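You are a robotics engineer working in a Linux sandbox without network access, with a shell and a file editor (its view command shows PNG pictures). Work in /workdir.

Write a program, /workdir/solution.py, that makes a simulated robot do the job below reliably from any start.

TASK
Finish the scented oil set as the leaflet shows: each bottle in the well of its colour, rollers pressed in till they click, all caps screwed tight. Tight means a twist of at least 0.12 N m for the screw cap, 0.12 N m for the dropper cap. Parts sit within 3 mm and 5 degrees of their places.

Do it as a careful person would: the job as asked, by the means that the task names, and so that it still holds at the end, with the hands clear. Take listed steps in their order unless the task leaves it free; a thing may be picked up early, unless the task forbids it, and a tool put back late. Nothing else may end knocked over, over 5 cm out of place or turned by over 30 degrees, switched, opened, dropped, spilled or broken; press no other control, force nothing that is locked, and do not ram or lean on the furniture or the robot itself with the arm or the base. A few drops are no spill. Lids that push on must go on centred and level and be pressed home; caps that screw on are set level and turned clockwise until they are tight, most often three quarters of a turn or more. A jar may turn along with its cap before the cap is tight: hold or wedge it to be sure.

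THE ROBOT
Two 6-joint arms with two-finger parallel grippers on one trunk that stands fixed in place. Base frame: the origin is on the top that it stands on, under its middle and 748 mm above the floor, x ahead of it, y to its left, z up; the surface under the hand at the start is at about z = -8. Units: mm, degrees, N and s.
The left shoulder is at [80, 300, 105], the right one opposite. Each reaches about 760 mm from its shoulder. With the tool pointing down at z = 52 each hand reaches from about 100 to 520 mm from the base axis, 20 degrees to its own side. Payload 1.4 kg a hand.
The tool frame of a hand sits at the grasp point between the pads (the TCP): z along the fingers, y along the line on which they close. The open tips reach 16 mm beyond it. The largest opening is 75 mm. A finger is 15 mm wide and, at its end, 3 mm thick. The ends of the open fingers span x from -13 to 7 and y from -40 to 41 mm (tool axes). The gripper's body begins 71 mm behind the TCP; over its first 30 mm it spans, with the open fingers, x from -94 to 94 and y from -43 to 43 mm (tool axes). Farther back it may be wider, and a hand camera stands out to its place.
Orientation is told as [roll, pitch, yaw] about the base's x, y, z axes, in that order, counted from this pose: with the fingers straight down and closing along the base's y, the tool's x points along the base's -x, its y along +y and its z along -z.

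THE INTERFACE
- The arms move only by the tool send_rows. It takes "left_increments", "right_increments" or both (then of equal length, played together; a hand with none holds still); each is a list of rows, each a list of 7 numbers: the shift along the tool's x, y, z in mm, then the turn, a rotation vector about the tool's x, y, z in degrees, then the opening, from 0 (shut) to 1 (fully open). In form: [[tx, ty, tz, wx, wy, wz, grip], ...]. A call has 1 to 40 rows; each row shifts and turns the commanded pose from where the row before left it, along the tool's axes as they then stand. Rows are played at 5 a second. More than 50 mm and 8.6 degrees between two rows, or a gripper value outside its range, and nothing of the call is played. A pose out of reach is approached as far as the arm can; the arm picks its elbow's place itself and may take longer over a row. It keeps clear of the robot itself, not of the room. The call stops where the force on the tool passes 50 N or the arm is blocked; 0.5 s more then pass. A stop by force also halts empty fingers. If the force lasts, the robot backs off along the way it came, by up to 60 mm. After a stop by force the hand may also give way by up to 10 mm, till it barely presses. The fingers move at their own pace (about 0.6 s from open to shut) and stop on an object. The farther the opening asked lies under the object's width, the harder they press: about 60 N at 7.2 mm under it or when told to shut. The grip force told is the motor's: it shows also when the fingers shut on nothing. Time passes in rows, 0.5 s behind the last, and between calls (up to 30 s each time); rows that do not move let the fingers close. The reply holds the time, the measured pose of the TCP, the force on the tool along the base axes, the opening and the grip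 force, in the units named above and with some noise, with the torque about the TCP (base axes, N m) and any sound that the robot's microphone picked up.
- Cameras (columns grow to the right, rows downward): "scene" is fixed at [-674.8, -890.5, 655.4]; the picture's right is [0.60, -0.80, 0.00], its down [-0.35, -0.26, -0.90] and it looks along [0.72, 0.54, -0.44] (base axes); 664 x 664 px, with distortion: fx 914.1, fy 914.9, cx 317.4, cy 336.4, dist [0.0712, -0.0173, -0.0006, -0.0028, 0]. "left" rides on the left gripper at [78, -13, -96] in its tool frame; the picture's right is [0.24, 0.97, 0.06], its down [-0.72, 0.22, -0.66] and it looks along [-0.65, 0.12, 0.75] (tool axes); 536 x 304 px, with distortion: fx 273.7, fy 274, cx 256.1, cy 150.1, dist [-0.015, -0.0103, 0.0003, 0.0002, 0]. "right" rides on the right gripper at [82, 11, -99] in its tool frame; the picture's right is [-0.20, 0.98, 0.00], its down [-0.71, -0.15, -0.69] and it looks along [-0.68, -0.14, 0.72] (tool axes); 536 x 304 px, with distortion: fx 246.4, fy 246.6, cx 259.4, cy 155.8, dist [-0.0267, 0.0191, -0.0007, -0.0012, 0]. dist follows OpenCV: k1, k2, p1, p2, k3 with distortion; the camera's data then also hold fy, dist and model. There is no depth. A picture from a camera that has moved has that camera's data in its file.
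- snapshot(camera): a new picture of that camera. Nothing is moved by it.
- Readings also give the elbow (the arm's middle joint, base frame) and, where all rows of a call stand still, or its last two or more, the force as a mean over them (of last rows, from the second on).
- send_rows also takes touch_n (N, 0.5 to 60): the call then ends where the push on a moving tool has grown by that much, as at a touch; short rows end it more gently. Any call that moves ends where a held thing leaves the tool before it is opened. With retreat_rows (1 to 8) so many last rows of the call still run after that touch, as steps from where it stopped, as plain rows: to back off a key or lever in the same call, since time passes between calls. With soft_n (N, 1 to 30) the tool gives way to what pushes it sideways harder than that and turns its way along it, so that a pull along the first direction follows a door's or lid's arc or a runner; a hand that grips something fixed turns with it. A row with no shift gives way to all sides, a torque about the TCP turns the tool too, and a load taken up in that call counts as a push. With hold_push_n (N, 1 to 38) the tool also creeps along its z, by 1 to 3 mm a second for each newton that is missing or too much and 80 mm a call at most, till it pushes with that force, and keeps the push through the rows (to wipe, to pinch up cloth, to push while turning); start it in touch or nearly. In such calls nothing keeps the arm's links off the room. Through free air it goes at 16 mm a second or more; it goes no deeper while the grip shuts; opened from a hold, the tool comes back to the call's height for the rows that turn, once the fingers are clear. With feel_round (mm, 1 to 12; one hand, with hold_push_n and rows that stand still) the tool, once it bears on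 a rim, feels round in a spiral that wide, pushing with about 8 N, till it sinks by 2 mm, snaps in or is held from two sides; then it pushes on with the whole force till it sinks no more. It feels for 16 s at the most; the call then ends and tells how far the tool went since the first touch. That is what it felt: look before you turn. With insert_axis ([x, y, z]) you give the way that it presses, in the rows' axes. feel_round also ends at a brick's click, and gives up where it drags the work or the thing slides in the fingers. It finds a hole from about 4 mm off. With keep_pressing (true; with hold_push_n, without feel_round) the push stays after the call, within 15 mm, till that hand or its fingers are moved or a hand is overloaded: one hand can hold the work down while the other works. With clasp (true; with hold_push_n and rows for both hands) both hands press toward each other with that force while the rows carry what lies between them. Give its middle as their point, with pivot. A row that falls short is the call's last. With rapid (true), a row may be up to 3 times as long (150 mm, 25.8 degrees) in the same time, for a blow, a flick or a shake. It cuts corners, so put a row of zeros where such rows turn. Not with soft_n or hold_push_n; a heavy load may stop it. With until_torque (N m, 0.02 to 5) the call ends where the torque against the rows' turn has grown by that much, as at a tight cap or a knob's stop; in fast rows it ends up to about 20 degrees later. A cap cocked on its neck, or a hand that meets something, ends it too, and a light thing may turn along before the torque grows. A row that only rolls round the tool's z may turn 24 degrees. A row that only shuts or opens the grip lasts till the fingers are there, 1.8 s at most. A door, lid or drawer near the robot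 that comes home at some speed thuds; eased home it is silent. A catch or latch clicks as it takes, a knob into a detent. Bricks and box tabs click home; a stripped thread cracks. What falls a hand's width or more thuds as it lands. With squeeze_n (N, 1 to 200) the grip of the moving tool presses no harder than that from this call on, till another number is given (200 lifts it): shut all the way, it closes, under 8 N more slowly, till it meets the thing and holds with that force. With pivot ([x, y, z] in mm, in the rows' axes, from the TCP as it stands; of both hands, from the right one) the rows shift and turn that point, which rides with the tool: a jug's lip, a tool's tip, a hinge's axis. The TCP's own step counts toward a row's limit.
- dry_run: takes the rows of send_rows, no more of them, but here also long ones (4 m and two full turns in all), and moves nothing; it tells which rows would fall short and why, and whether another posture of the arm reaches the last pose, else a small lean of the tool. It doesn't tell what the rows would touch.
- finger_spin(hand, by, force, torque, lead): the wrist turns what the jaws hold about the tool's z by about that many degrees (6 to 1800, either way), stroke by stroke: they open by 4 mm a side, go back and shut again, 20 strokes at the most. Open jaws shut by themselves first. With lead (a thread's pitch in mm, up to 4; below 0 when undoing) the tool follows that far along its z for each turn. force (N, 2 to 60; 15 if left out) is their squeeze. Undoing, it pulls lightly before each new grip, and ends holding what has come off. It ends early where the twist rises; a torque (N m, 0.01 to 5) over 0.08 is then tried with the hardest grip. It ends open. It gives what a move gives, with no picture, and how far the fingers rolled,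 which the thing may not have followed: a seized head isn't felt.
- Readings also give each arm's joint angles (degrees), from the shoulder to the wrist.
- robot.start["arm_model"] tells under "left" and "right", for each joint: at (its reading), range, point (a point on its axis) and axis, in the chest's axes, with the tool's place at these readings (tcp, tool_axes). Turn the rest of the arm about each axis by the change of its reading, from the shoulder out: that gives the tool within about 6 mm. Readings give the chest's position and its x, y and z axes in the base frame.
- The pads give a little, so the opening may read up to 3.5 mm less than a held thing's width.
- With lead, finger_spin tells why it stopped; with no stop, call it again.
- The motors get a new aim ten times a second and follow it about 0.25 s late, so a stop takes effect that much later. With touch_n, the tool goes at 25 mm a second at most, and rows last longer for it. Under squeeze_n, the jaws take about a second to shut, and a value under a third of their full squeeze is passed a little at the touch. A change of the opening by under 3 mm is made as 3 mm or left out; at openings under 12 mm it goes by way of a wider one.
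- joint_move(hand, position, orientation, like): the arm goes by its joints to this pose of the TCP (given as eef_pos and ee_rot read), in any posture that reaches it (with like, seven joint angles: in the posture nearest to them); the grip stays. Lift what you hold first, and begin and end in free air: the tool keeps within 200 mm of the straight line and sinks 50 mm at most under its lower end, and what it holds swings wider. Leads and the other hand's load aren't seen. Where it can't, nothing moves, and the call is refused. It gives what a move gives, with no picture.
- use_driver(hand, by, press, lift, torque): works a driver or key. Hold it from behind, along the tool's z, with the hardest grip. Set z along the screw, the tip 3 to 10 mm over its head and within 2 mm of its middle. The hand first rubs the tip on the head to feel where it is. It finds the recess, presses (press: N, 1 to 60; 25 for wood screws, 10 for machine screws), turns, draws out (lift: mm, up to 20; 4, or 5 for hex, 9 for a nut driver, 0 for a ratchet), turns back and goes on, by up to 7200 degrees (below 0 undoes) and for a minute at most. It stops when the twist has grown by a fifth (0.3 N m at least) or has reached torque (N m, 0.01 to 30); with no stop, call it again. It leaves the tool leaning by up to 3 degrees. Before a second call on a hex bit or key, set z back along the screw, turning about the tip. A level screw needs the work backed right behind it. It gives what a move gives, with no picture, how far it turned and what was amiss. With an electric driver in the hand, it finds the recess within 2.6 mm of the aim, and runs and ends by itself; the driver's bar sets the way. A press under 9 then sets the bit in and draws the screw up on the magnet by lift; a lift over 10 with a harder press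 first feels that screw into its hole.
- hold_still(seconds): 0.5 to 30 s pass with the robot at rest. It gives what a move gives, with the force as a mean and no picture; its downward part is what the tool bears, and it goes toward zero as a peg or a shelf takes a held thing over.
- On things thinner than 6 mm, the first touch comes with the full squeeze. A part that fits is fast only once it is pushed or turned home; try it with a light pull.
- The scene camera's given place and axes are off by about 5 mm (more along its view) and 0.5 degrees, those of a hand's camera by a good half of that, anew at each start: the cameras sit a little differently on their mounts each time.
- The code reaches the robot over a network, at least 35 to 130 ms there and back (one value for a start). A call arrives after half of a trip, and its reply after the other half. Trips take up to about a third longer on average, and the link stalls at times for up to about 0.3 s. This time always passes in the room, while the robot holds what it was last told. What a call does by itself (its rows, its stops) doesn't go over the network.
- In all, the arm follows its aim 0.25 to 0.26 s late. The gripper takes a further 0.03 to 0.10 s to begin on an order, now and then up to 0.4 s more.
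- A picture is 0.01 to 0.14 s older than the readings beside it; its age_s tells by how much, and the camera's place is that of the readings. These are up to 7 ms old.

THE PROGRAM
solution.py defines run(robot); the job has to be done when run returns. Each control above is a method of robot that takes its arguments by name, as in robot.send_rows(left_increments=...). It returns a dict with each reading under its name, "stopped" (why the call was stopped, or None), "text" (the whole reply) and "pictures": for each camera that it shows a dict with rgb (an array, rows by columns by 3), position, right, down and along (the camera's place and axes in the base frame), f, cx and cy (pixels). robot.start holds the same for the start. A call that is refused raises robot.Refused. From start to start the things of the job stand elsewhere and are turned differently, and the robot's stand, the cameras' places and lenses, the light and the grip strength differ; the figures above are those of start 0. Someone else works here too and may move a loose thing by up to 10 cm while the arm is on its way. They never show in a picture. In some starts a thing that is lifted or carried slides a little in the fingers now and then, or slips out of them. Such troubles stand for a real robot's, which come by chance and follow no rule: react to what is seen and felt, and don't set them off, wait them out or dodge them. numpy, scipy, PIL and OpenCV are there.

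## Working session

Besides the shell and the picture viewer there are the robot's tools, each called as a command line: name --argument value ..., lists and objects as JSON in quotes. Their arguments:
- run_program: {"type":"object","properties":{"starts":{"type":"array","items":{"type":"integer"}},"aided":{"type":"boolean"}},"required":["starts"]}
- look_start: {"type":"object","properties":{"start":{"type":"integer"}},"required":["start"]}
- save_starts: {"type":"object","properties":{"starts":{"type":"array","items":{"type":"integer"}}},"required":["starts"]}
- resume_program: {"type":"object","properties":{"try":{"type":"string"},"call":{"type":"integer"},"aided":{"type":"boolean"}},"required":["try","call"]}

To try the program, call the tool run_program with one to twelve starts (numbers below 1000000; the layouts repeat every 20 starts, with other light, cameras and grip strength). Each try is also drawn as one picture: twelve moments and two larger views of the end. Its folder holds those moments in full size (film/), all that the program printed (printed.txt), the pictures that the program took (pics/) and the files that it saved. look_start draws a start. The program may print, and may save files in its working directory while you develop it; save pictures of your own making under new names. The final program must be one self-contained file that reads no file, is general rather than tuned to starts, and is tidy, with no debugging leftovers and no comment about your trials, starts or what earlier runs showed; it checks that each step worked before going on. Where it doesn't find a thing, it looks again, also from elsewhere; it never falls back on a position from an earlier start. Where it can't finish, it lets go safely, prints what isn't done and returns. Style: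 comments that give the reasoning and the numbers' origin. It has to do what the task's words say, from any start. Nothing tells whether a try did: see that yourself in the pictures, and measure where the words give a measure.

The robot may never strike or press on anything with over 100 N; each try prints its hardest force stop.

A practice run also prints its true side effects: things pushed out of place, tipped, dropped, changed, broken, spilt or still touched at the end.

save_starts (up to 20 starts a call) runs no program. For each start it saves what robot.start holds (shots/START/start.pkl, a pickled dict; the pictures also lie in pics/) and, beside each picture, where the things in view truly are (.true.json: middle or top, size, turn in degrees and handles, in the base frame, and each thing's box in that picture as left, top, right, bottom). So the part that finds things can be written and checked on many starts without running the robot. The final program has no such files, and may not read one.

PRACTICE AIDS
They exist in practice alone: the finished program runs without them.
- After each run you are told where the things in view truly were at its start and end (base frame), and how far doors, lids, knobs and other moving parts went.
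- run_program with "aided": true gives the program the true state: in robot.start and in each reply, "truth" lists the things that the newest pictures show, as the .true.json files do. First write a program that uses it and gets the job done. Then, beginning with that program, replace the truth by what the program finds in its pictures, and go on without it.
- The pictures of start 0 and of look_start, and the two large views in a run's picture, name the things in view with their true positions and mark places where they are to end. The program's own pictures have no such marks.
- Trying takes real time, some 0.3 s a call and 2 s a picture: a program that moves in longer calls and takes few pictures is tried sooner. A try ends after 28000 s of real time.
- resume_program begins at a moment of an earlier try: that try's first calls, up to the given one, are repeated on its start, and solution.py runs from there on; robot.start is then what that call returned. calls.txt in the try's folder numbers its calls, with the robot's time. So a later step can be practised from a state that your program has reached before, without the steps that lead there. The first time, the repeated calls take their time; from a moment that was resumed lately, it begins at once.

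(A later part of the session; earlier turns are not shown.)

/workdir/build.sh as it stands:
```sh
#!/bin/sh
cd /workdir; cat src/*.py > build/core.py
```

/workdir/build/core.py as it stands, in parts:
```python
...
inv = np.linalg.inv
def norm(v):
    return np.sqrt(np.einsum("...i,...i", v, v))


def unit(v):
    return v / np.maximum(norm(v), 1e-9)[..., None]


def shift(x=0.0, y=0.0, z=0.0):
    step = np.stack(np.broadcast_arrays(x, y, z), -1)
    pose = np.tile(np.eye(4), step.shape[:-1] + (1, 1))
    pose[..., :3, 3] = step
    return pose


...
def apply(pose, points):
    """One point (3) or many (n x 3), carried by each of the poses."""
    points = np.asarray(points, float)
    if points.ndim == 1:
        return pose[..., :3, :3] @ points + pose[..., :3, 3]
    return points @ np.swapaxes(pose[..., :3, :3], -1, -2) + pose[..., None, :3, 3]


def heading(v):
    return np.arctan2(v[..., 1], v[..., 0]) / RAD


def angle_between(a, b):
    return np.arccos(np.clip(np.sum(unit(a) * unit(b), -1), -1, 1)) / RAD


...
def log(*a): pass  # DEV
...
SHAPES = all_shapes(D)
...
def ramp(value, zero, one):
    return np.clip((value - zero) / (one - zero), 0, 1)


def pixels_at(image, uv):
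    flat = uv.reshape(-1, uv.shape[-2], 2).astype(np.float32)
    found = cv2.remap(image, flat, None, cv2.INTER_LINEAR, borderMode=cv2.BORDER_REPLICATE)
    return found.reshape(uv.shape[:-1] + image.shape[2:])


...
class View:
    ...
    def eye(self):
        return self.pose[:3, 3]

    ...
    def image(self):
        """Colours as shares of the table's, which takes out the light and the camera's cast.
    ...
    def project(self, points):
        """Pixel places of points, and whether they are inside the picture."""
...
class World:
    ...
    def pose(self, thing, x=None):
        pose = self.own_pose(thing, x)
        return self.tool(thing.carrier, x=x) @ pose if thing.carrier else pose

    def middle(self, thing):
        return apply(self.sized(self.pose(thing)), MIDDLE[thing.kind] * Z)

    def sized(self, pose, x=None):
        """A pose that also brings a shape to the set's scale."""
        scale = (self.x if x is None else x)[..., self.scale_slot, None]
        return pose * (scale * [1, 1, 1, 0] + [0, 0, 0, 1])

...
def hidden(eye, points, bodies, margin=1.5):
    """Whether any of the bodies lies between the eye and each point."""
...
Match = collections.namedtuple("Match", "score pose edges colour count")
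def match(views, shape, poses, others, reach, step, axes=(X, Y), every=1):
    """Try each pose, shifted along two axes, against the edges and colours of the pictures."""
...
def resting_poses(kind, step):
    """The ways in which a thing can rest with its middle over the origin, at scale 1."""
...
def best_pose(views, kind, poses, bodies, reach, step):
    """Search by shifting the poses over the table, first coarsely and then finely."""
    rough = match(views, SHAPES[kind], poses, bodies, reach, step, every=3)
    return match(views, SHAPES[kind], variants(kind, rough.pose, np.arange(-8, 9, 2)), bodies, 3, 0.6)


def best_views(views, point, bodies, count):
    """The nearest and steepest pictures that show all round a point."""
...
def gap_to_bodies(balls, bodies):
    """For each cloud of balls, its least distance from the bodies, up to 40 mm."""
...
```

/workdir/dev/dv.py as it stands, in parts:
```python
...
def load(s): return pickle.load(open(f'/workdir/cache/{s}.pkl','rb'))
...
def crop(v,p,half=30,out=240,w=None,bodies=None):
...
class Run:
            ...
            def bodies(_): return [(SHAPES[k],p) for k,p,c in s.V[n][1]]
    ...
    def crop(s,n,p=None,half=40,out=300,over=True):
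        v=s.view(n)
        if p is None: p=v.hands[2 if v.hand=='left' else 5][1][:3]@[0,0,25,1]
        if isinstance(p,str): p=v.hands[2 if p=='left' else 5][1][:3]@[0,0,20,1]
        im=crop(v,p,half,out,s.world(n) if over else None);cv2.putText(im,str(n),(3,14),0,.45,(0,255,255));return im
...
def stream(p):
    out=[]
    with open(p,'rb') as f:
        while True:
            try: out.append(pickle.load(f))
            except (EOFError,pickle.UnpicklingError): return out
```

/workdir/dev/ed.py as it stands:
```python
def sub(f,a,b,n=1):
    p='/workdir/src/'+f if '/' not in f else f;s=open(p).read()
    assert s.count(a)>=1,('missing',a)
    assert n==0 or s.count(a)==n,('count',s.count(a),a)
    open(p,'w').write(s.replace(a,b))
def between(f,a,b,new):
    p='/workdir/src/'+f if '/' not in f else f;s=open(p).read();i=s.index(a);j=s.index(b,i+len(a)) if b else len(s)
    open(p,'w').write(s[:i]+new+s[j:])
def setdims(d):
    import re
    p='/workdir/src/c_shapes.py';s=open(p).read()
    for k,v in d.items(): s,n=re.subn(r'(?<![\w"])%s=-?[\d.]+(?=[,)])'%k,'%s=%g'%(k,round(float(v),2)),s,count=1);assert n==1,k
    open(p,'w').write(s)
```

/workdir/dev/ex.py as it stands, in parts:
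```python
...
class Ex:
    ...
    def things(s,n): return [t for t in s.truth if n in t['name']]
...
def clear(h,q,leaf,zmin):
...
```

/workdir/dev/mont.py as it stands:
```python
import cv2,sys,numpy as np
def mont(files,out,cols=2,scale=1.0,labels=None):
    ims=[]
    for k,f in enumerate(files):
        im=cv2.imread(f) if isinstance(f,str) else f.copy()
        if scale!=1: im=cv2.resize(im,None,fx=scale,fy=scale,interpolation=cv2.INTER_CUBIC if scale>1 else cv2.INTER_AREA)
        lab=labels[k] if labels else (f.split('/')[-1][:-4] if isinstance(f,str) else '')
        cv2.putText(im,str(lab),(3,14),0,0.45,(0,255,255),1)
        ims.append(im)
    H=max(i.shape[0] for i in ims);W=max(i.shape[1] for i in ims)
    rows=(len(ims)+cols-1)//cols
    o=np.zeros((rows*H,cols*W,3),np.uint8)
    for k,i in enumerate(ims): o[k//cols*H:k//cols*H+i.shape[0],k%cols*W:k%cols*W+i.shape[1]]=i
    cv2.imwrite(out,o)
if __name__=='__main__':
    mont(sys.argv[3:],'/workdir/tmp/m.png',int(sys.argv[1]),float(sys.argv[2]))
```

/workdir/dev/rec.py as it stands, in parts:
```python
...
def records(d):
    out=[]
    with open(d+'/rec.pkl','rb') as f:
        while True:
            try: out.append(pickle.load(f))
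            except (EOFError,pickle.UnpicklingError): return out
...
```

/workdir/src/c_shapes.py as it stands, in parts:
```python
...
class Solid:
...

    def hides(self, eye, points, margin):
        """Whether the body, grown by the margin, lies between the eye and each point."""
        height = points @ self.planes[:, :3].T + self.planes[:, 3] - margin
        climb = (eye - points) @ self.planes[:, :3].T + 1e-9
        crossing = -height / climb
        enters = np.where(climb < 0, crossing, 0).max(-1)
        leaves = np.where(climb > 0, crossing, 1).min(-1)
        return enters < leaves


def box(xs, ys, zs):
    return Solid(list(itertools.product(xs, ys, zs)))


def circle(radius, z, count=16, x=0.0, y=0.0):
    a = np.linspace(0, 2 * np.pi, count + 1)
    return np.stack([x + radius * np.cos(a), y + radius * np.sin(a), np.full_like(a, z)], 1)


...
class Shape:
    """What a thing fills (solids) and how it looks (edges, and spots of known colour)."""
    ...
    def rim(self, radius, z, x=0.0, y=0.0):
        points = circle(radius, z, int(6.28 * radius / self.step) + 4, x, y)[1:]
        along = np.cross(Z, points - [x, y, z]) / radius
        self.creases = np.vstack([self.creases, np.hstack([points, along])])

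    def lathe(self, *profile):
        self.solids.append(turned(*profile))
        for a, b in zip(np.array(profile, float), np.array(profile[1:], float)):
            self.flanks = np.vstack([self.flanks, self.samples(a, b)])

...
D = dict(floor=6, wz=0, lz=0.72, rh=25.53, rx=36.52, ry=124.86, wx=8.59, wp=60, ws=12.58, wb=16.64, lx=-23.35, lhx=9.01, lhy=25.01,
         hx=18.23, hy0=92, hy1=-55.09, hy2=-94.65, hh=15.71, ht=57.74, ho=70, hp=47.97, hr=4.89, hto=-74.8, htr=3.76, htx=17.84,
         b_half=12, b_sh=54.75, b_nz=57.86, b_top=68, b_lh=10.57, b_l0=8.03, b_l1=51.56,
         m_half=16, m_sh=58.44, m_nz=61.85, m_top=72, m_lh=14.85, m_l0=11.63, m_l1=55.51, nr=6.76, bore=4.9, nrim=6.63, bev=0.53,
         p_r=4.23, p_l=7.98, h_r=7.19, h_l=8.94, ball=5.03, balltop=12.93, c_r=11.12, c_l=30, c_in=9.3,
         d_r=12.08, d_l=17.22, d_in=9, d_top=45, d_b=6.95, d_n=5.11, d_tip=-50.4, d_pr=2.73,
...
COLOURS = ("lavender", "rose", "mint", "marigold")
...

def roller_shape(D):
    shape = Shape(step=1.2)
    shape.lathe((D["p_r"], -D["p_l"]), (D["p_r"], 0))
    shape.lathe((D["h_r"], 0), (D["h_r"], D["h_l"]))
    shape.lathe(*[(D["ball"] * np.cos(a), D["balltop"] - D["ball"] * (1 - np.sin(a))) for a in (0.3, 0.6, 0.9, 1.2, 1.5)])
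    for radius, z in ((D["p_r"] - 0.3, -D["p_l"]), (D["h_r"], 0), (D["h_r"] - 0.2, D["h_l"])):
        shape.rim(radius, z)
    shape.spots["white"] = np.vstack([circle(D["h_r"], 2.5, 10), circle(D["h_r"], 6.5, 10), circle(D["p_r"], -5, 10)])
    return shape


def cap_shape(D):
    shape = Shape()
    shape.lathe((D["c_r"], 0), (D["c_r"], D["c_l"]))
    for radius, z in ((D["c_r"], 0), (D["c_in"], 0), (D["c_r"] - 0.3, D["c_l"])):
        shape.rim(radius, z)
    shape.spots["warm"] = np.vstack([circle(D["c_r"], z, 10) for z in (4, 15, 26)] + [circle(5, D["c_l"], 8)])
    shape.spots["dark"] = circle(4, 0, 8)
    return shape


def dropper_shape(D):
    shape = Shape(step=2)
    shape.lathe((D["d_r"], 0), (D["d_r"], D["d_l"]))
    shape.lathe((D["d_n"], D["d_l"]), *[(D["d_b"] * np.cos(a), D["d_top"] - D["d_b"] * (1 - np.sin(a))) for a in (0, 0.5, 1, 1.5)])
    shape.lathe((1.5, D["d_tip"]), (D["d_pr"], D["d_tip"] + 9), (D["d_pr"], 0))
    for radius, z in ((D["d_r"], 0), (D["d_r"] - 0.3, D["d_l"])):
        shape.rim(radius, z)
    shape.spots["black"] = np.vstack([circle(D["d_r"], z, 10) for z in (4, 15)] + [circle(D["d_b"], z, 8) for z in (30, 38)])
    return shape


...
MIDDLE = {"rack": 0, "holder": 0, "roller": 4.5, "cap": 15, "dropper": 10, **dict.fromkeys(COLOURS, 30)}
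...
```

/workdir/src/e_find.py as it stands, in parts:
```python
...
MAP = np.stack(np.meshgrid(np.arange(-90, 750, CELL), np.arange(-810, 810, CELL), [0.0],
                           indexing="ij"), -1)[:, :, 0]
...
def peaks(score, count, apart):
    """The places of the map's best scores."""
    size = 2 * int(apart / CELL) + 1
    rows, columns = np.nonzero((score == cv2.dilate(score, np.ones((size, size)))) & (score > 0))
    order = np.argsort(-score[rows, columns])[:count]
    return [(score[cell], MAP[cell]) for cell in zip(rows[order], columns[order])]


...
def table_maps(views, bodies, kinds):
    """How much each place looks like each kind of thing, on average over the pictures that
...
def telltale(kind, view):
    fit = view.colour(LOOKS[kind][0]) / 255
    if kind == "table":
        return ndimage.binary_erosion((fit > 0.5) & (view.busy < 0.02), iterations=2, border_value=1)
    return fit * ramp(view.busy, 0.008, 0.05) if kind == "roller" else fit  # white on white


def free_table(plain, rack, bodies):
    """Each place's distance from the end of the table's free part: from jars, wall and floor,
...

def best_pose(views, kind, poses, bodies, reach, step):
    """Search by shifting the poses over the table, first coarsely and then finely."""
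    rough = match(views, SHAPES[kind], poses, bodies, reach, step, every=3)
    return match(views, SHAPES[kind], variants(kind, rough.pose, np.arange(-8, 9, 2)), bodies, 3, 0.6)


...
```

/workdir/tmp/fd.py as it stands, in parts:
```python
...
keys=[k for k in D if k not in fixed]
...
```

```bash
cd /workdir; cat > tmp/b.py <<'E'
import sys;sys.path.insert(0,'dev')
from dv import *
ims=[];ov=[]
want={13:(170,179,174),18:(170,172),0:(178,)}
for s in want:
    for d in stream(f'runs/014_start{s}/data.pkl'):
        if d['kind']=='roller' and d['hit']:
            w=d['w'];V=d['views'];m=best_pose(V,'roller',shift(*d['p'][:2])@w.sized(np.eye(4))@resting_poses('roller',10),d['bodies'],13,1.0)
            c=apply(m.pose,3*Z)
            for v in V:
                if v.n in want[s]: ims.append(crop(v,c,15,250));ov.append(crop(v,c,15,250,w,[(SHAPES['roller'],m.pose)]))
mont(ims+ov,'tmp/m.png',6,1)
print([ (j['range']) for j in records('runs/014_start5')[0]['arm_model']['right']['joints']] if 'joints' in records('runs/014_start5')[0]['arm_model']['right'] else records('runs/014_start5')[0]['arm_model']['right'].keys())
print([k for k in records('runs/014_start5')[182][2]])
E
python3 tmp/b.py; cat tmp/fd.py
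```

```text
dict_keys(['at', 'range', 'point', 'axis', 'slides', 'tcp', 'tool_axes'])
['stopped', 'text', 't', 'left_eef_pos', 'left_ee_rot', 'left_force', 'left_moment', 'left_grip_width', 'left_grasp_force', 'left_joint angles', 'left_elbow', 'right_eef_pos', 'right_ee_rot', 'right_force', 'right_moment', 'right_grip_width', 'right_grasp_force', 'right_joint angles', 'right_elbow', 'right hand out of reach, approached as far as the arm can', "right joints allow a turn about the tool's z of", 'chest position', 'chest axes', 'pictures']
import sys;sys.path.insert(0,'dev')
from dv import *
from multiprocessing import Pool
fixed='floor wp fz fx0 ft0 fy0 b_half m_half b_top m_top c_l d_top hy0 bore d_in'.split()
keys=[k for k in D if k not in fixed]
def init(s):
    d=load(s);w=d['w'];V=d['views']+d['close'];w.fixtures=ROBOT_BASE+find_leaflet(V);g=guesses(w,'holder',V,2)[0];w.put(w.add('holder'),rigid(g.pose),[3,3,0,0,0,2]);o=[]
    for t in d['truth']:
        k=t['kind']
        if k not in SHAPES: continue
        c=np.array([*t['centre'][:2],0]);bv=best_views(V,c+25*Z,w.bodies(),4);P=w.sized(np.eye(4))@resting_poses(k,6);P=P[(P[:,2,2]>.5)==(k in COLOURS)]
        m=match(bv,SHAPES[k],shift(*c)@P,w.bodies(),24 if k=='dropper' else 15,1.5,every=2)
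        if m.score>0.25: th=w.add(k);th.truth=t;w.put(th,rigid(m.pose),[2,2,0,0,0,5])
    pickle.dump(d,open(f'cache/t{s}.pkl','wb'))
def fit(a):
    s,dd=a;setD(dd);d=load(f't{s}');w0=d['w'];w=DimWorld(d['start']);w.fixtures=w0.fixtures;n=len(w.x);w.x[:]=w0.x[:n]
    for t in w0.things: th=w.add(t.kind);th.truth=getattr(t,'truth',0);w.put(th,w0.pose(t),[30,30,0,0,0,10])
    m=len(w.x);w.setup(keys,[D[k] for k in keys],np.eye(len(keys))*.5**2)
    with w.reconsidering():
        for v in d['fingers']: w.fit_fingers(v)
        for v in d['close']: w.enter(v);w.fit(v,{w.things[0]:None})
        for v in d['close']+d['views']: w.enter(v);w.fit(v,{t:None for t in w.things},(2.5,2,1.5))
    I=inv(w.cov[np.ix_(w.ds,w.ds)]);w0.x[:n]=w.x[:n]
    for t,u in zip(w0.things,w.things): w0.put(t,w.pose(u),[1,1,0,0,0,1])
    for v in d['fingers']+d['views']+d['close']: w0.enter(v)
    pickle.dump(d,open(f'cache/t{s}.pkl','wb'))
    return I-np.eye(len(keys))*4,I@(w.x[w.ds]-w.d0),[[w.x[i] for i in w.slots[h].values()] for h in SIDE],[t['foot_top_z'][0] for t in d['truth'] if t['kind']=='rose'][0]
if __name__=='__main__':
    p=Pool(2)
    if len(sys.argv)<2: p.map(init,range(20))
    for it in range(4):
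        o=p.map(fit,[(s,dict(D)) for s in range(20)]);C=inv(sum(a[0] for a in o)+np.eye(len(keys)));dx=C@sum(a[1] for a in o);setD({k:D[k]+x for k,x in zip(keys,dx)})
    print(*[f'{k}={D[k]:.2f}({x:.1f}~{e:.1f})' for k,x,e in zip(keys,dx,np.sqrt(np.diag(C)))]);pickle.dump(dict(D),open('tmp/dims.pkl','wb'))
    A=np.array([a[2] for a in o]);A[:,:,2]*=100;A[:,:,0,2]+=np.array([a[3] for a in o])[:,None]
    for i,k in enumerate(list(ARM_ERRORS)[:-1]): print(k,'L',A[:,0,i].mean(0),'R',A[:,1,i].mean(0),'sd',A[:,:,i].std((0,1)))
```

View /workdir/tmp/m.png

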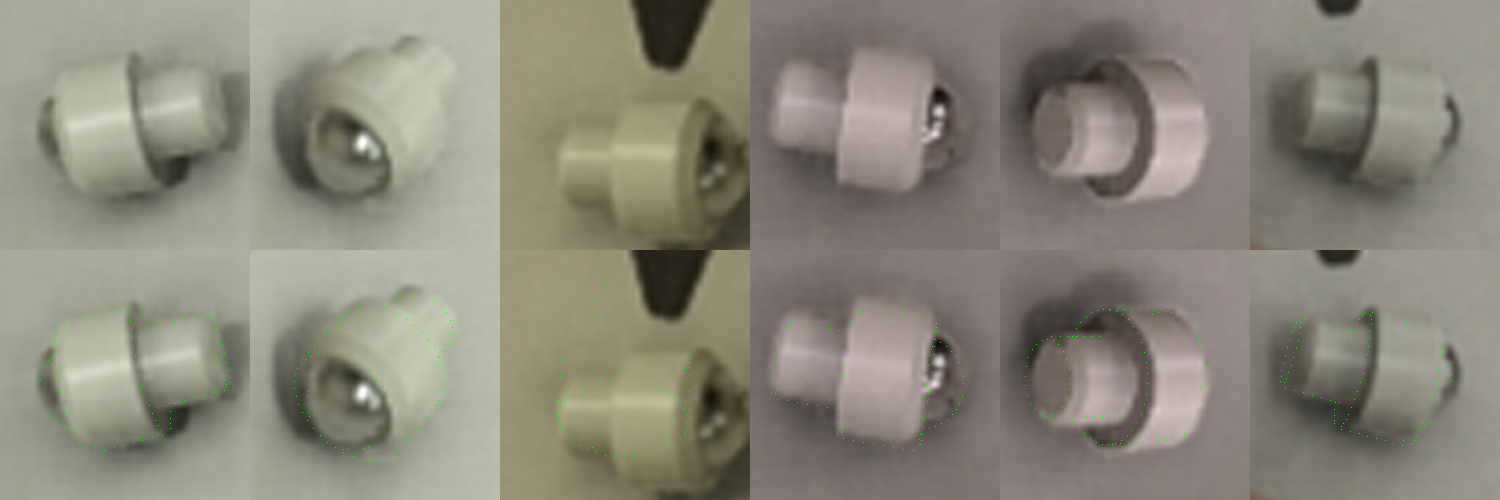

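```bash
cd /workdir; cat > tmp/p.py <<'E'
import sys;sys.path.insert(0,'dev')
from ed import *
between('c_shapes.py','def roller_shape','def cap_shape','''def roller_shape(D):
    shape = Shape(step=1.2)
    shape.lathe((D["p_e"], -D["p_l"]), (D["p_r"], D["p_c"]), (D["p_r"], 0))
    shape.lathe((D["h_r"], 0), (D["h_r"], D["h_l"]), (D["h_e"], D["h_t"]))
    shape.lathe((D["ball"], D["h_t"]), (0.62 * D["ball"], D["balltop"] - 0.9), (0.5, D["balltop"]))
    for radius, z in ((D["p_e"], -D["p_l"]), (D["p_r"], -0.1), (D["h_r"], 0), (D["h_r"], D["h_l"]), (D["ball"], D["h_t"])):
        shape.rim(radius, z)
    shape.spots["white"] = np.vstack([circle(D["h_r"], 2, 10), circle(D["h_r"], 5.5, 10), circle(D["p_r"], -5, 10)])
    return shape


''')
sub('c_shapes.py','p_r=4.23, p_l=7.98, h_r=7.19, h_l=8.94, ball=5.03,','p_r=4.5, p_l=8, p_e=3.5, p_c=-6.5, h_e=5.5, h_t=10, h_r=7.3, h_l=7.6, ball=4.5,')
setdims(dict(c_in=8.2,c_r=11.3,d_in=8.5))
sub('c_shapes.py','((D["d_r"], 0), (D["d_r"] - 0.3, D["d_l"]))','((D["d_r"], 0), (D["d_r"] - 0.3, D["d_l"]))')
sub('c_shapes.py','(D["c_r"] - 0.3, D["c_l"])','(D["c_e"], D["c_l"])')
sub('c_shapes.py','c_l=30,','c_l=30, c_e=10.9,')
E
python3 tmp/p.py; ./build.sh
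cat > tmp/ev.py <<'E'
import sys;sys.path.insert(0,'dev')
from dv import *
from multiprocessing import Pool
kinds=sys.argv[1].split(',')
def f(s):
    o=[]
    for d in stream(f'runs/014_start{s}/data.pkl'):
        k=d['kind']
        if k not in kinds or (s==5 and d['views'][0].n>180): continue
        w=d['w'];V=d['views'];P=shift(*d['p'][:2])@w.sized(np.eye(4))@resting_poses(k,10)
        M=[best_pose(V[:i+1],k,P,d['bodies'],13,1.0) for i in range(len(V))];m=M[-1];c=apply(m.pose,MIDDLE[k]*Z)
        alt=best_pose(V,k,P[angle_between(P[:,:3,2],m.pose[:3,2])>35],d['bodies'],13,1.0)
        e=(heading(m.pose[:3,0 if k in COLOURS else 2])-d['hit'][0]['yaw']+45)%90-45 if d['hit'] else 0
        o.append((s,k,bool(d['hit']),[round(100*x.score) for x in M],round(100*alt.score),round(e),crop(V[0],c,17 if k=='roller' else 40,150,w,[(SHAPES[k],m.pose)])))
    return o
if __name__=='__main__':
    o=sum(Pool(2).map(f,(10,0,3,9,5,13,16,18)),[])
    for k in kinds:
        print(k,'T',*['/'.join(map(str,a[3]))+f'({a[4]},{a[5]})' for a in o if a[2] and a[1]==k]);print('  F',*sorted(['/'.join(map(str,a[3][::-1])) for a in o if not a[2] and a[1]==k and a[3][-1]>9])[-8:])
    mont([a[6] for a in o if a[2]],'tmp/m.png',8,1)
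E
time python3 tmp/ev.py roller,cap,dropper,rose,marigold
```

```text
roller T 40/27/27(23,2) 31/35/34(24,1) 30/32/27(25,-2) 31/35/36(25,2) 34/27/23(23,2) 26/25/32(25,3) 25/28/29(24,-1) 33/27/25(27,5) 29/25/25(23,-1) 33/32/30(22,2) 26/36/34(21,-1) 32/30/33(23,-2) 36/43/38(26,-1) 31/37/43(32,-2) 38/26/25(23,10) 41/29/31(26,-1) 38/34/32(27,-3) 35/36/30(26,9) 34/33/31(26,-1) 37/37/34(27,-1) 39/39/40(28,2) 29/43/41(27,-2)
  F 24/21 25/25 25/42 26/28 28/30 30/37 31/36 32/31
cap T 50/46/49(23,-1) 49/50/51(23,-1) 48/51/46(18,1) 51/50/48(18,2) 44/42/48(19,1) 53/56/56(19,1) 47/48/46(31,1) 59/59/53(19,1) 52/39/39(15,1) 51/49/52(46,0) 50/48/51(21,0) 50/40/36(16,4) 51/55/54(22,-1) 48/49/47(21,2) 51/48/39(18,-2) 60/53/52(22,1) 55/56/54(15,1) 53/57/55(19,0) 44/43/49(26,0) 53/51/40(18,3) 51/45/45(41,3) 46/42/41(18,1) 53/44/44(17,0) 57/50/50(20,1)
  F 11/17 11/17 11/22 12/14 13/15 13/18 14/17 17/17
dropper T 51/39/39(17,-1) 43/43/44(21,0) 34/30/31(17,-41) 41/42/39(23,0) 53/52/55(23,-1) 47/41/38(17,1) 1/2/2(1,0) 50/47/45(18,2)
  F 12/17 13/22 15/20 19/25 21/27 23/20 28/33
rose T 49/45(12,-2) 49/48(12,2) 56/50(12,1) 39/43(15,0) 39/45(13,5) 43/39(18,0) 53/48(13,1) 43/44(15,1)
  F
marigold T 60/52(17,-1) 56/55(14,-1) 57/51(14,3) 58/48(15,1) 54/51(12,-3) 59/56(14,-1) 60/60(14,-2) 53/54(15,0)
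  F
real	0m18.062s
user	0m33.210s
sys	0m0.603s
```

```bash
cd /workdir; cat > tmp/p.py <<'E'
import sys;sys.path.insert(0,'dev')
from ed import *
between('c_shapes.py','    def hides(self, eye, points, margin):\n        """Whether the body','def box(','''    def passage(self, eye, points, margin):
        """Where the line from each point (0) to the eye (1) enters the body, grown by the
        margin, and where it leaves by each face."""
        height = points @ self.planes[:, :3].T + self.planes[:, 3] - margin
        climb = (eye - points) @ self.planes[:, :3].T + 1e-9
        crossing = -height / climb
        return np.where(climb < 0, crossing, 0).max(-1), np.where(climb > 0, crossing, 1)

    def hides(self, eye, points, margin):
        enters, leaves = self.passage(eye, points, margin)
        return enters < leaves.min(-1)


''')
sub('e_find.py','def best_pose(','''def shaded_roller(eye, points, pose):
    """How bright a roller and the table round it look, from the eye through each point. Light
    comes from above, the steel ball is darker, and the roller keeps light off the table."""
    ground = eye + (points - eye) * eye[2] / (eye[2] - points[..., 2:])
    level, nearest = 0.85, np.zeros(points.shape[:-1])
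    for radius, z in ((8.3, 5), (5, -4.5)):
        centre = apply(pose, z * Z)
        level = level * (1 - 0.6 * np.minimum(radius ** 2 * centre[2] / norm(ground - centre) ** 3, 1))
    for solid, paleness in zip(SHAPES["roller"].solids, (1, 1, 0.7)):
        enters, leaves = solid.passage(apply(inv(pose), eye), apply(inv(pose), ground), 0)
        surface, upward = leaves.min(-1), (solid.planes[:, :3] @ pose[2, :3])[leaves.argmin(-1)]
        front = surface > np.maximum(enters, nearest)
        level[front], nearest[front] = paleness * (0.74 + 0.24 * upward[front]), surface[front]
    return level


PAR=dict(a=1.2,b=5,fl=0.006,w=15,dil=3)  # DEV
def match_shading(views, poses, bodies, reach):
    """A roller is white on white, and its edges can be too faint to search by. So its shading
    is correlated with the pictures, laid flat at its height in cells of 0.7 mm."""
    def detail(level):
        return np.subtract(*(cv2.GaussianBlur(level.astype(np.float32), (0, 0), blur) for blur in (PAR["a"], PAR["b"])))

    def sums(patch, weights):
        return cv2.matchTemplate(patch.astype(np.float32), weights.astype(np.float32), cv2.TM_CCORR)

    centre, border = apply(poses[0], MIDDLE["roller"] * Z), round(reach / 0.7)
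    steps = 0.7 * np.arange(-28 - border, 29 + border)
    plane = centre + np.stack(np.meshgrid(steps, steps, [0], indexing="ij"), -1)[:, :, 0]
    inner, scores = plane[border:-border, border:-border], np.zeros((len(poses), *[2 * border + 1] * 2))
    for view in views:
        uv, free = view.project(plane)
        free &= ~hidden(view.eye, (plane + 7 * unit(plane - view.eye)).reshape(-1, 3), bodies + view.hands, 2.5).reshape(free.shape)
        patch = detail(np.log(pixels_at(view.image, uv).mean(2) + 0.1)) * free
        window = ramp(norm(np.cross(inner - centre, unit(view.eye - centre))), PAR["w"] + 3, PAR["w"] - 3)
        energy = sums(patch ** 2 + PAR["fl"] ** 2, window)
        for score, pose in zip(scores, poses):
            expected = detail(np.log(shaded_roller(view.eye, inner, pose) + 0.1))
            score += ndimage.maximum_filter(sums(patch, window * expected) / np.sqrt(energy * sums(0.3 + 0.7 * free, window * expected ** 2)), PAR["dil"]) / len(views)
    scores = ndimage.uniform_filter(scores, (1, 3, 3))
    best = np.unravel_index(scores.argmax(), scores.shape)
    return Match(scores[best], shift(*0.7 * (np.array(best[1:]) - border)) @ poses[best[0]], 0, 0, 0)


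def best_pose(''')
sub('e_find.py','''    rough = match(views, SHAPES[kind], poses''','''    if kind == "roller":
        return match_shading(views, poses, bodies, reach)
    rough = match(views, SHAPES[kind], poses''')
E
python3 tmp/p.py; ./build.sh;time python3 tmp/ev.py roller
```

```text
roller T 68/67/66(51,16) 71/64/70(51,-3) 80/79/72(55,4) 73/74/68(54,2) 74/71/67(57,4) 77/72/72(52,-7) 80/77/72(48,3) 79/73/74(57,7) 80/70/73(57,-3) 64/62/69(45,-2) 51/55/60(47,1) 61/65/61(48,-2) 61/69/72(52,-5) 71/73/72(52,2) 76/71/62(43,-6) 76/64/70(49,1) 84/67/71(56,1) 69/71/69(51,-5) 71/77/75(59,-3) 71/79/78(54,1) 81/69/74(49,0) 65/65/69(45,8)
  F 37/46 37/66 39/40 39/54 42/55 52/55 61/55 64/58
real	0m35.557s
user	1m3.079s
sys	0m1.462s
```

View /workdir/tmp/m.png

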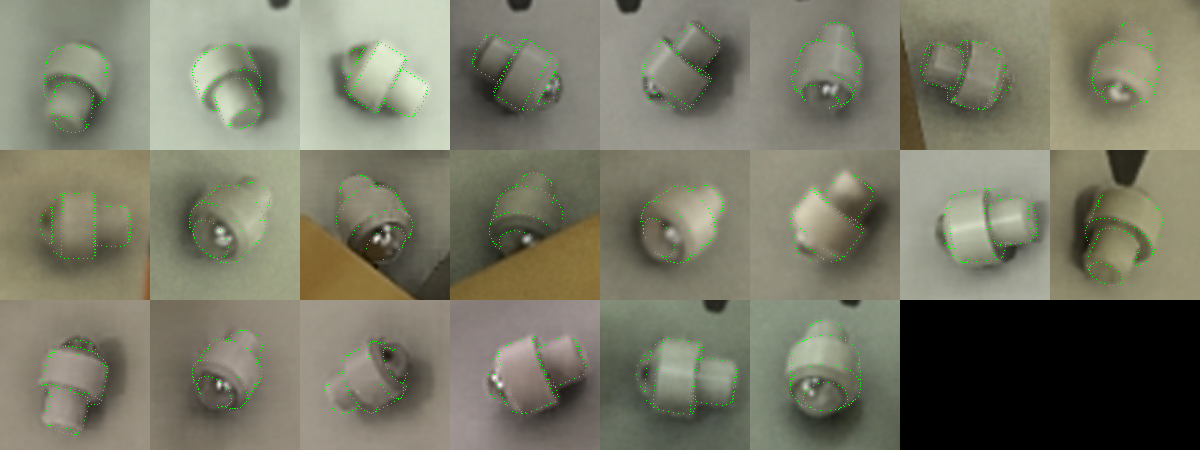

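```bash
cd /workdir; cat > tmp/p.py <<'E'
import sys;sys.path.insert(0,'dev')
from ed import *
between('e_find.py','    def detail(level):','    def sums(','''    def detail(level, valid):
        both = np.dstack([np.log(level + 0.1) * valid, valid + 1e-6]).astype(np.float32)
        fine, coarse = (cv2.GaussianBlur(both, (0, 0), blur) for blur in (PAR["a"], PAR["b"]))
        return (fine[..., 0] / fine[..., 1] - coarse[..., 0] / coarse[..., 1]) * valid

''')
sub('e_find.py','patch = detail(np.log(pixels_at(view.image, uv).mean(2) + 0.1)) * free','patch = detail(pixels_at(view.image, uv).min(2), free)\n        patch = PAR["k"] * np.tanh(patch / PAR["k"])')
sub('e_find.py','detail(np.log(shaded_roller(view.eye, inner, pose) + 0.1))','detail(shaded_roller(view.eye, inner, pose), np.ones_like(window))')
sub('e_find.py','sums(0.3 + 0.7 * free,','sums(PAR["m"] + (1 - PAR["m"]) * free,')
sub('e_find.py','dil=3)','dil=3,m=0.6,k=0.3)')
E
python3 tmp/p.py; ./build.sh
cat > tmp/ev2.py <<'E'
import sys;sys.path.insert(0,'dev')
from dv import *
from multiprocessing import Pool
P0=dict(PAR);sets=eval(sys.argv[1]);_s=core.shaded_roller;C={}
def sr(e,p,pose):
    k=(e.tobytes(),pose.tobytes())
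    if k not in C: C[k]=_s(e,p,pose)
    return C[k]
core.shaded_roller=sr
def f(s):
    o=[]
    for d in stream(f'runs/014_start{s}/data.pkl'):
        k=d['kind'];C.clear()
        if k!='roller' or (s==5 and d['views'][0].n>180): continue
        w=d['w'];V=d['views'][:2];P=shift(*d['p'][:2])@w.sized(np.eye(4))@resting_poses(k,10);S=[]
        for u in sets[::-1]: PAR.update(P0,**u);m=best_pose(V,k,P,d['bodies'],13,1.0);S.insert(0,m.score)
        o.append((bool(d['hit']),S,[crop(v,apply(m.pose,4*Z),25,150,w,[(SHAPES[k],m.pose)]) for v in V]))
    return o
if __name__=='__main__':
    o=sum(Pool(2).map(f,(10,0,3,9,5,13,16,18)),[])
    for i,u in enumerate(sets):
        T=np.sort([a[1][i] for a in o if a[0]]);F=np.sort([a[1][i] for a in o if not a[0]]);print(u,T[:4],round(T.mean(),2),F[-5:],round(F.mean(),2))
    mont(sum([a[2] for a in sorted(o,key=lambda a:-a[1][0]) if not a[0]][:4],[]),'tmp/m.png',8,1)
E
python3 tmp/ev2.py "[{},dict(a=0.8),dict(b=3),dict(b=8),dict(a=.8,b=2.5,fl=.004),dict(fl=.012),dict(w=12),dict(w=18),dict(k=.1),dict(k=3),dict(m=1)]"
```

```text
{} [0.55 0.56 0.6  0.63] 0.68 [0.47 0.47 0.47 0.56 0.59] 0.39
{'a': 0.8} [0.52 0.53 0.57 0.6 ] 0.66 [0.45 0.45 0.45 0.55 0.55] 0.37
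{'b': 3} [0.45 0.47 0.52 0.52] 0.59 [0.37 0.39 0.41 0.48 0.49] 0.32
{'b': 8} [0.61 0.62 0.64 0.66] 0.74 [0.51 0.55 0.56 0.6  0.63] 0.43
{'a': 0.8, 'b': 2.5, 'fl': 0.004} [0.39 0.41 0.44 0.44] 0.51 [0.34 0.34 0.38 0.39 0.44] 0.29
{'fl': 0.012} [0.54 0.55 0.59 0.62] 0.68 [0.44 0.45 0.46 0.55 0.58] 0.37
{'w': 12} [0.57 0.57 0.61 0.64] 0.69 [0.51 0.51 0.54 0.58 0.61] 0.43
{'w': 18} [0.52 0.54 0.6  0.62] 0.68 [0.42 0.43 0.44 0.52 0.57] 0.36
{'k': 0.1} [0.55 0.58 0.58 0.59] 0.68 [0.46 0.46 0.47 0.56 0.56] 0.39
{'k': 3} [0.52 0.55 0.61 0.61] 0.68 [0.47 0.47 0.47 0.56 0.59] 0.39
{'m': 1} [0.53 0.53 0.6  0.63] 0.68 [0.4  0.41 0.41 0.49 0.54] 0.35
```

View /workdir/tmp/m.png

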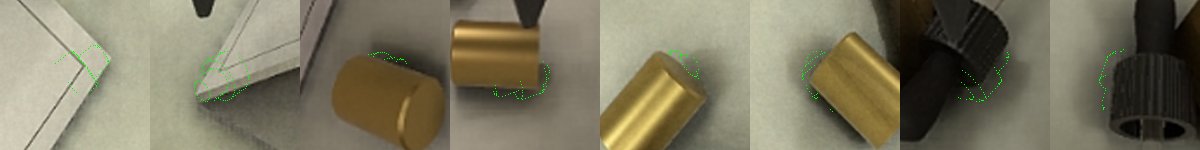

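```bash
cd /workdir; cat > tmp/p.py <<'E'
import sys;sys.path.insert(0,'dev')
from ed import *
between('e_find.py','PAR=dict(','def best_pose(','''def match_shading(views, poses, bodies, reach, cell):
    """A roller is white on white, and its edges can be too faint to search by. So its shading
    is correlated with the pictures, which are laid flat at its height for that."""
    def detail(level, valid):
        both = np.dstack([np.log(level + 0.1) * valid, valid + 1e-6]).astype(np.float32)
        fine, coarse = (cv2.GaussianBlur(both, (0, 0), blur) for blur in (1.15, 5 / cell))
        return 0.2 * np.tanh(5 * (fine[..., 0] / fine[..., 1] - coarse[..., 0] / coarse[..., 1])) * valid

    def sums(patch, weights):
        return cv2.matchTemplate(patch.astype(np.float32), weights.astype(np.float32), cv2.TM_CCORR)

    centre, border = apply(poses[0], MIDDLE["roller"] * Z), round(reach / cell)
    half = round(21 / cell) + border
    plane = centre + cell * np.moveaxis(np.mgrid[-half:half + 1, -half:half + 1, :1], 0, -1)[:, :, 0]
    inner, middles = (plane[cut:-cut, cut:-cut] for cut in (border, half - border))
    scores = np.zeros((len(poses), *middles.shape[:2]))
    for view in views:
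        uv, free = view.project(plane)
        free[free] = ~hidden(view.eye, (plane + 7 * unit(plane - view.eye))[free], bodies + view.hands, 2.5)
        patch = detail(pixels_at(view.image, uv).min(2), free)
        window = ramp(norm(np.cross(inner - centre, unit(view.eye - centre))), 20, 14)
        energy = sums(patch ** 2 + 0.01 ** 2, window)  # with a floor for the grain
        for score, pose in zip(scores, poses):
            expected = detail(shaded_roller(view.eye, inner, pose), np.ones_like(window))
            own_energy = sums(0.85 + 0.15 * free, window * expected ** 2)
            score += sums(patch, window * expected) / np.sqrt(energy * own_energy) / len(views)
    room = gap_to_bodies(np.insert(middles, 3, 4, axis=2).reshape(-1, 1, 4), bodies)
    scores *= (room > 0).reshape(middles.shape[:2])
    best = np.unravel_index(scores.argmax(), scores.shape)
    return Match(scores[best], shift(*middles[best[1:]] - centre) @ poses[best[0]], 0, 0, 0)


''')
sub('e_find.py','match_shading(views, poses, bodies, reach)\n','match_shading(views, poses, bodies, reach, 0.75 * step)\n')
sub('e_find.py','''    return fit * ramp(view.busy, 0.008, 0.05) if kind == "roller" else fit  # white on white
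''','''    if kind == "roller":  # a spot that is brighter than its surroundings in every direction
        level = cv2.GaussianBlur(np.log(view.image.min(2) + 0.1), (0, 0), PAR["s"] * view.focal[0] / view.eye[2])
        xx, yy, xy = (cv2.Sobel(level, -1, *order, scale=1 / 4) for order in ((2, 0), (0, 2), (1, 1)))
        bulge, uneven = -(xx + yy) / 2, np.hypot((xx - yy) / 2, xy)
        size = PAR["s"] * view.focal[0] / view.eye[2]
        slope = np.hypot(*np.gradient(level))
        return fit * ramp((bulge - PAR["u"] * uneven) * size ** 2 - PAR["g"] * slope * size, 0.004, PAR["t"])
    return fit


PAR=dict(s=4.5,u=1,g=0,t=0.04)  # DEV
''')
E
python3 tmp/p.py; ./build.sh
cat > tmp/ev3.py <<'E'
import sys;sys.path.insert(0,'dev')
from dv import *
from multiprocessing import Pool
P0=dict(PAR);sets=eval(sys.argv[1])
def f(s):
    d=load(f't{s}');w=d['w'];V=d['views']+d['close']
    T=[t for t in w.things if getattr(t,'truth',0) and t.kind in (*COLOURS,'cap')];A=np.array([[*t.truth['centre'][:2]] for t in T]);B=np.array([w.middle(t)[:2] for t in T]);M=cv2.estimateAffinePartial2D(A,B)[0]
    P=[M@[*t['centre'][:2],1] for t in d['truth'] if t['kind']=='roller'];w.things=[t for t in w.things if t.kind!='roller']
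    w.table=free_table(table_maps(V,[],['table'])['table'],w.pose(w.things[0]),w.bodies());o=[]
    room=gap_to_bodies(np.insert(MAP+8*Z,3,3,axis=2).reshape(-1,1,4),w.bodies()).reshape(MAP.shape[:2])>0
    for u in sets:
        PAR.update(P0,**u);L=table_maps(V,w.bodies(),['roller'])['roller'];spot,around=(cv2.GaussianBlur(L,(0,0),x*15/3) for x in (.25,.9))
        pk=peaks((spot-around)*(w.table>-45)*room,40,15);hit=[min(norm(q[:2]-p) for p in P)<13 for _,q in pk]
        o.append(([next((i for i,(_,q) in enumerate(pk) if norm(q[:2]-p)<13),99) for p in P]))
    return o
if __name__=='__main__':
    o=Pool(2).map(f,range(20))
    for i,u in enumerate(sets): print(u,*[f"{s}:"+','.join(map(str,sorted(a[i]))) for s,a in enumerate(o) if max(a[i])>=len(a[i])])
E
time python3 tmp/ev3.py "[{},dict(s=3.5),dict(u=1.5),dict(g=.3),dict(t=.025),dict(t=.07)]"
```

```text
{} 0:6,11,14 1:4,15,20 2:20,25,35 3:22,23,99 4:2,11,99 5:1,2,4 6:1,2,99 7:10,19,21 8:2,3,4 9:3,4,10 10:7,11,19 11:2,8,9 12:3,4,99 13:4,11,20 14:2,3,6 15:3,4,5 16:6,11,12 17:8,10,99 18:1,3,4 19:4,5,6
{'s': 3.5} 0:4,5,6 1:4,10,12 2:6,7,14 3:10,13,16 4:1,4,23 5:0,2,3 6:0,1,99 7:2,9,11 8:0,1,4 9:2,3,6 10:5,7,11 11:1,5,7 12:0,4,99 13:1,3,8 14:2,3,4 15:2,4,5 16:4,7,8 17:3,4,99 18:0,1,4 19:3,4,6
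{'u': 1.5} 0:4,9,13 1:4,12,15 2:12,13,28 3:18,19,23 4:2,8,29 5:1,2,3 6:0,2,99 7:6,14,18 8:1,2,5 9:3,4,9 10:6,11,20 11:2,5,8 12:3,4,99 13:5,6,12 14:2,3,4 15:3,5,6 16:8,11,13 17:8,10,99 18:0,3,4 19:4,5,6
{'g': 0.3} 0:4,8,9 1:3,8,10 2:12,14,29 3:10,11,14 4:1,10,19 6:0,1,99 7:9,12,99 8:1,2,4 9:1,2,10 10:2,9,19 11:0,4,7 12:0,10,99 13:2,4,8 14:2,3,4 15:1,3,4 16:8,9,14 17:7,8,99 19:1,4,6
{'t': 0.025} 0:7,12,17 1:6,16,24 2:23,26,33 3:25,29,33 4:4,16,39 5:1,2,5 6:1,2,99 7:9,18,19 8:2,3,5 9:3,4,10 10:8,11,18 11:2,10,11 12:3,8,99 13:6,14,21 14:2,3,6 15:3,4,6 16:6,15,17 17:9,10,99 18:2,3,4 19:4,5,7
{'t': 0.07} 0:7,11,13 1:4,16,18 2:22,25,34 3:20,23,99 4:1,11,99 5:0,1,3 6:1,2,99 7:8,18,22 8:1,2,4 9:2,3,14 10:8,11,21 11:2,7,11 12:3,4,99 13:1,8,21 14:2,3,5 15:3,4,6 16:8,15,17 17:9,10,99 18:0,3,4 19:4,5,6
real	2m50.845s
user	5m4.809s
sys	0m1.420s
```

```bash
cd /workdir; python3 - <<'E'
s=open('tmp/ev3.py').read()
s=s.replace("    return o\n","""    G=[];t=time.time()
    for st,q in pk[:25]:
        m=match_shading(best_views(V,q+14*Z,w.bodies(),4),shift(*q)@w.sized(np.eye(4))@resting_poses('roller',30),w.bodies(),7,1.4);G.append((m.score,st,min(norm(q[:2]-p) for p in P)<13))
    print(s,'T',*[f'{100*a:.0f}/{100*b:.0f}' for a,b,h in sorted(G)[::-1] if h],'F',*[f'{100*a:.0f}/{100*b:.0f}' for a,b,h in sorted(G)[::-1] if not h][:3],round(time.time()-t),flush=True)
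    return o
""")
open('tmp/ev3.py','w').write(s)
E
time python3 tmp/ev3.py "[dict(s=2.5,g=.3,t=.03),dict(s=3,g=.6,t=.03),dict(s=3.2,u=1.4,g=.3,t=.03)]"
```

```text
3 T 79/8 77/4 70/8 F 42/11 37/6 28/1 3
0 T 80/8 79/13 77/12 F 46/7 44/3 35/9 3
1 T 78/9 73/16 70/8 F 49/1 48/15 42/15 3
4 T 80/19 69/4 52/8 F 55/4 45/1 38/1 3
2 T 75/9 73/5 68/7 F 50/4 49/3 48/5 3
5 T 85/16 85/22 78/17 F 59/4 42/2 32/4 3
6 T 82/15 60/17 F 57/6 43/1 40/10 3
9 T 83/11 70/17 58/24 F 44/2 40/3 38/13 3
7 T 78/7 58/4 53/8 F 45/2 37/3 36/11 3
10 T 81/16 76/10 72/7 F 42/11 34/7 34/10 3
8 T 85/22 83/24 78/21 F 52/2 42/13 40/5 3
11 T 80/16 80/18 77/16 F 50/13 49/1 48/2 3
12 T 75/13 35/4 F 61/11 57/5 51/8 3
15 T 85/19 84/21 80/15 F 51/2 44/2 44/2 3
13 T 72/9 64/8 45/9 F 46/4 39/0 38/10 3
16 T 84/9 73/9 68/8 F 40/2 38/12 34/2 3
14 T 85/13 77/14 77/14 F 48/2 47/12 47/1 3
17 T 81/15 70/16 F 53/15 51/4 50/2 3
18 T 84/20 81/18 76/23 F 52/8 41/3 36/2 3
19 T 87/20 83/16 78/17 F 47/13 39/11 31/2 3
{'s': 2.5, 'g': 0.3, 't': 0.03} 0:0,1,5 1:0,5,6 2:0,5,8 3:4,5,10 4:0,2,8 6:0,1,99 7:1,3,6 9:0,1,5 10:0,2,11 11:0,2,3 12:0,9,99 16:4,5,6 17:0,1,99
{'s': 3, 'g': 0.6, 't': 0.03} 0:1,2,7 1:0,4,5 2:1,5,6 3:2,4,12 4:0,3,5 6:0,2,99 7:3,4,9 9:0,1,4 10:0,1,7 11:1,2,3 12:1,24,99 15:0,1,3 16:1,2,3 17:0,2,99
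{'s': 3.2, 'u': 1.4, 'g': 0.3, 't': 0.03} 0:0,1,5 1:0,6,8 2:1,5,6 3:4,5,9 4:0,2,7 6:0,1,99 7:2,3,8 9:0,1,4 10:0,3,10 12:0,9,99 13:1,2,3 14:1,2,3 15:0,1,4 16:4,5,6 17:0,1,99
real	2m8.112s
user	3m49.109s
sys	0m0.942s
```

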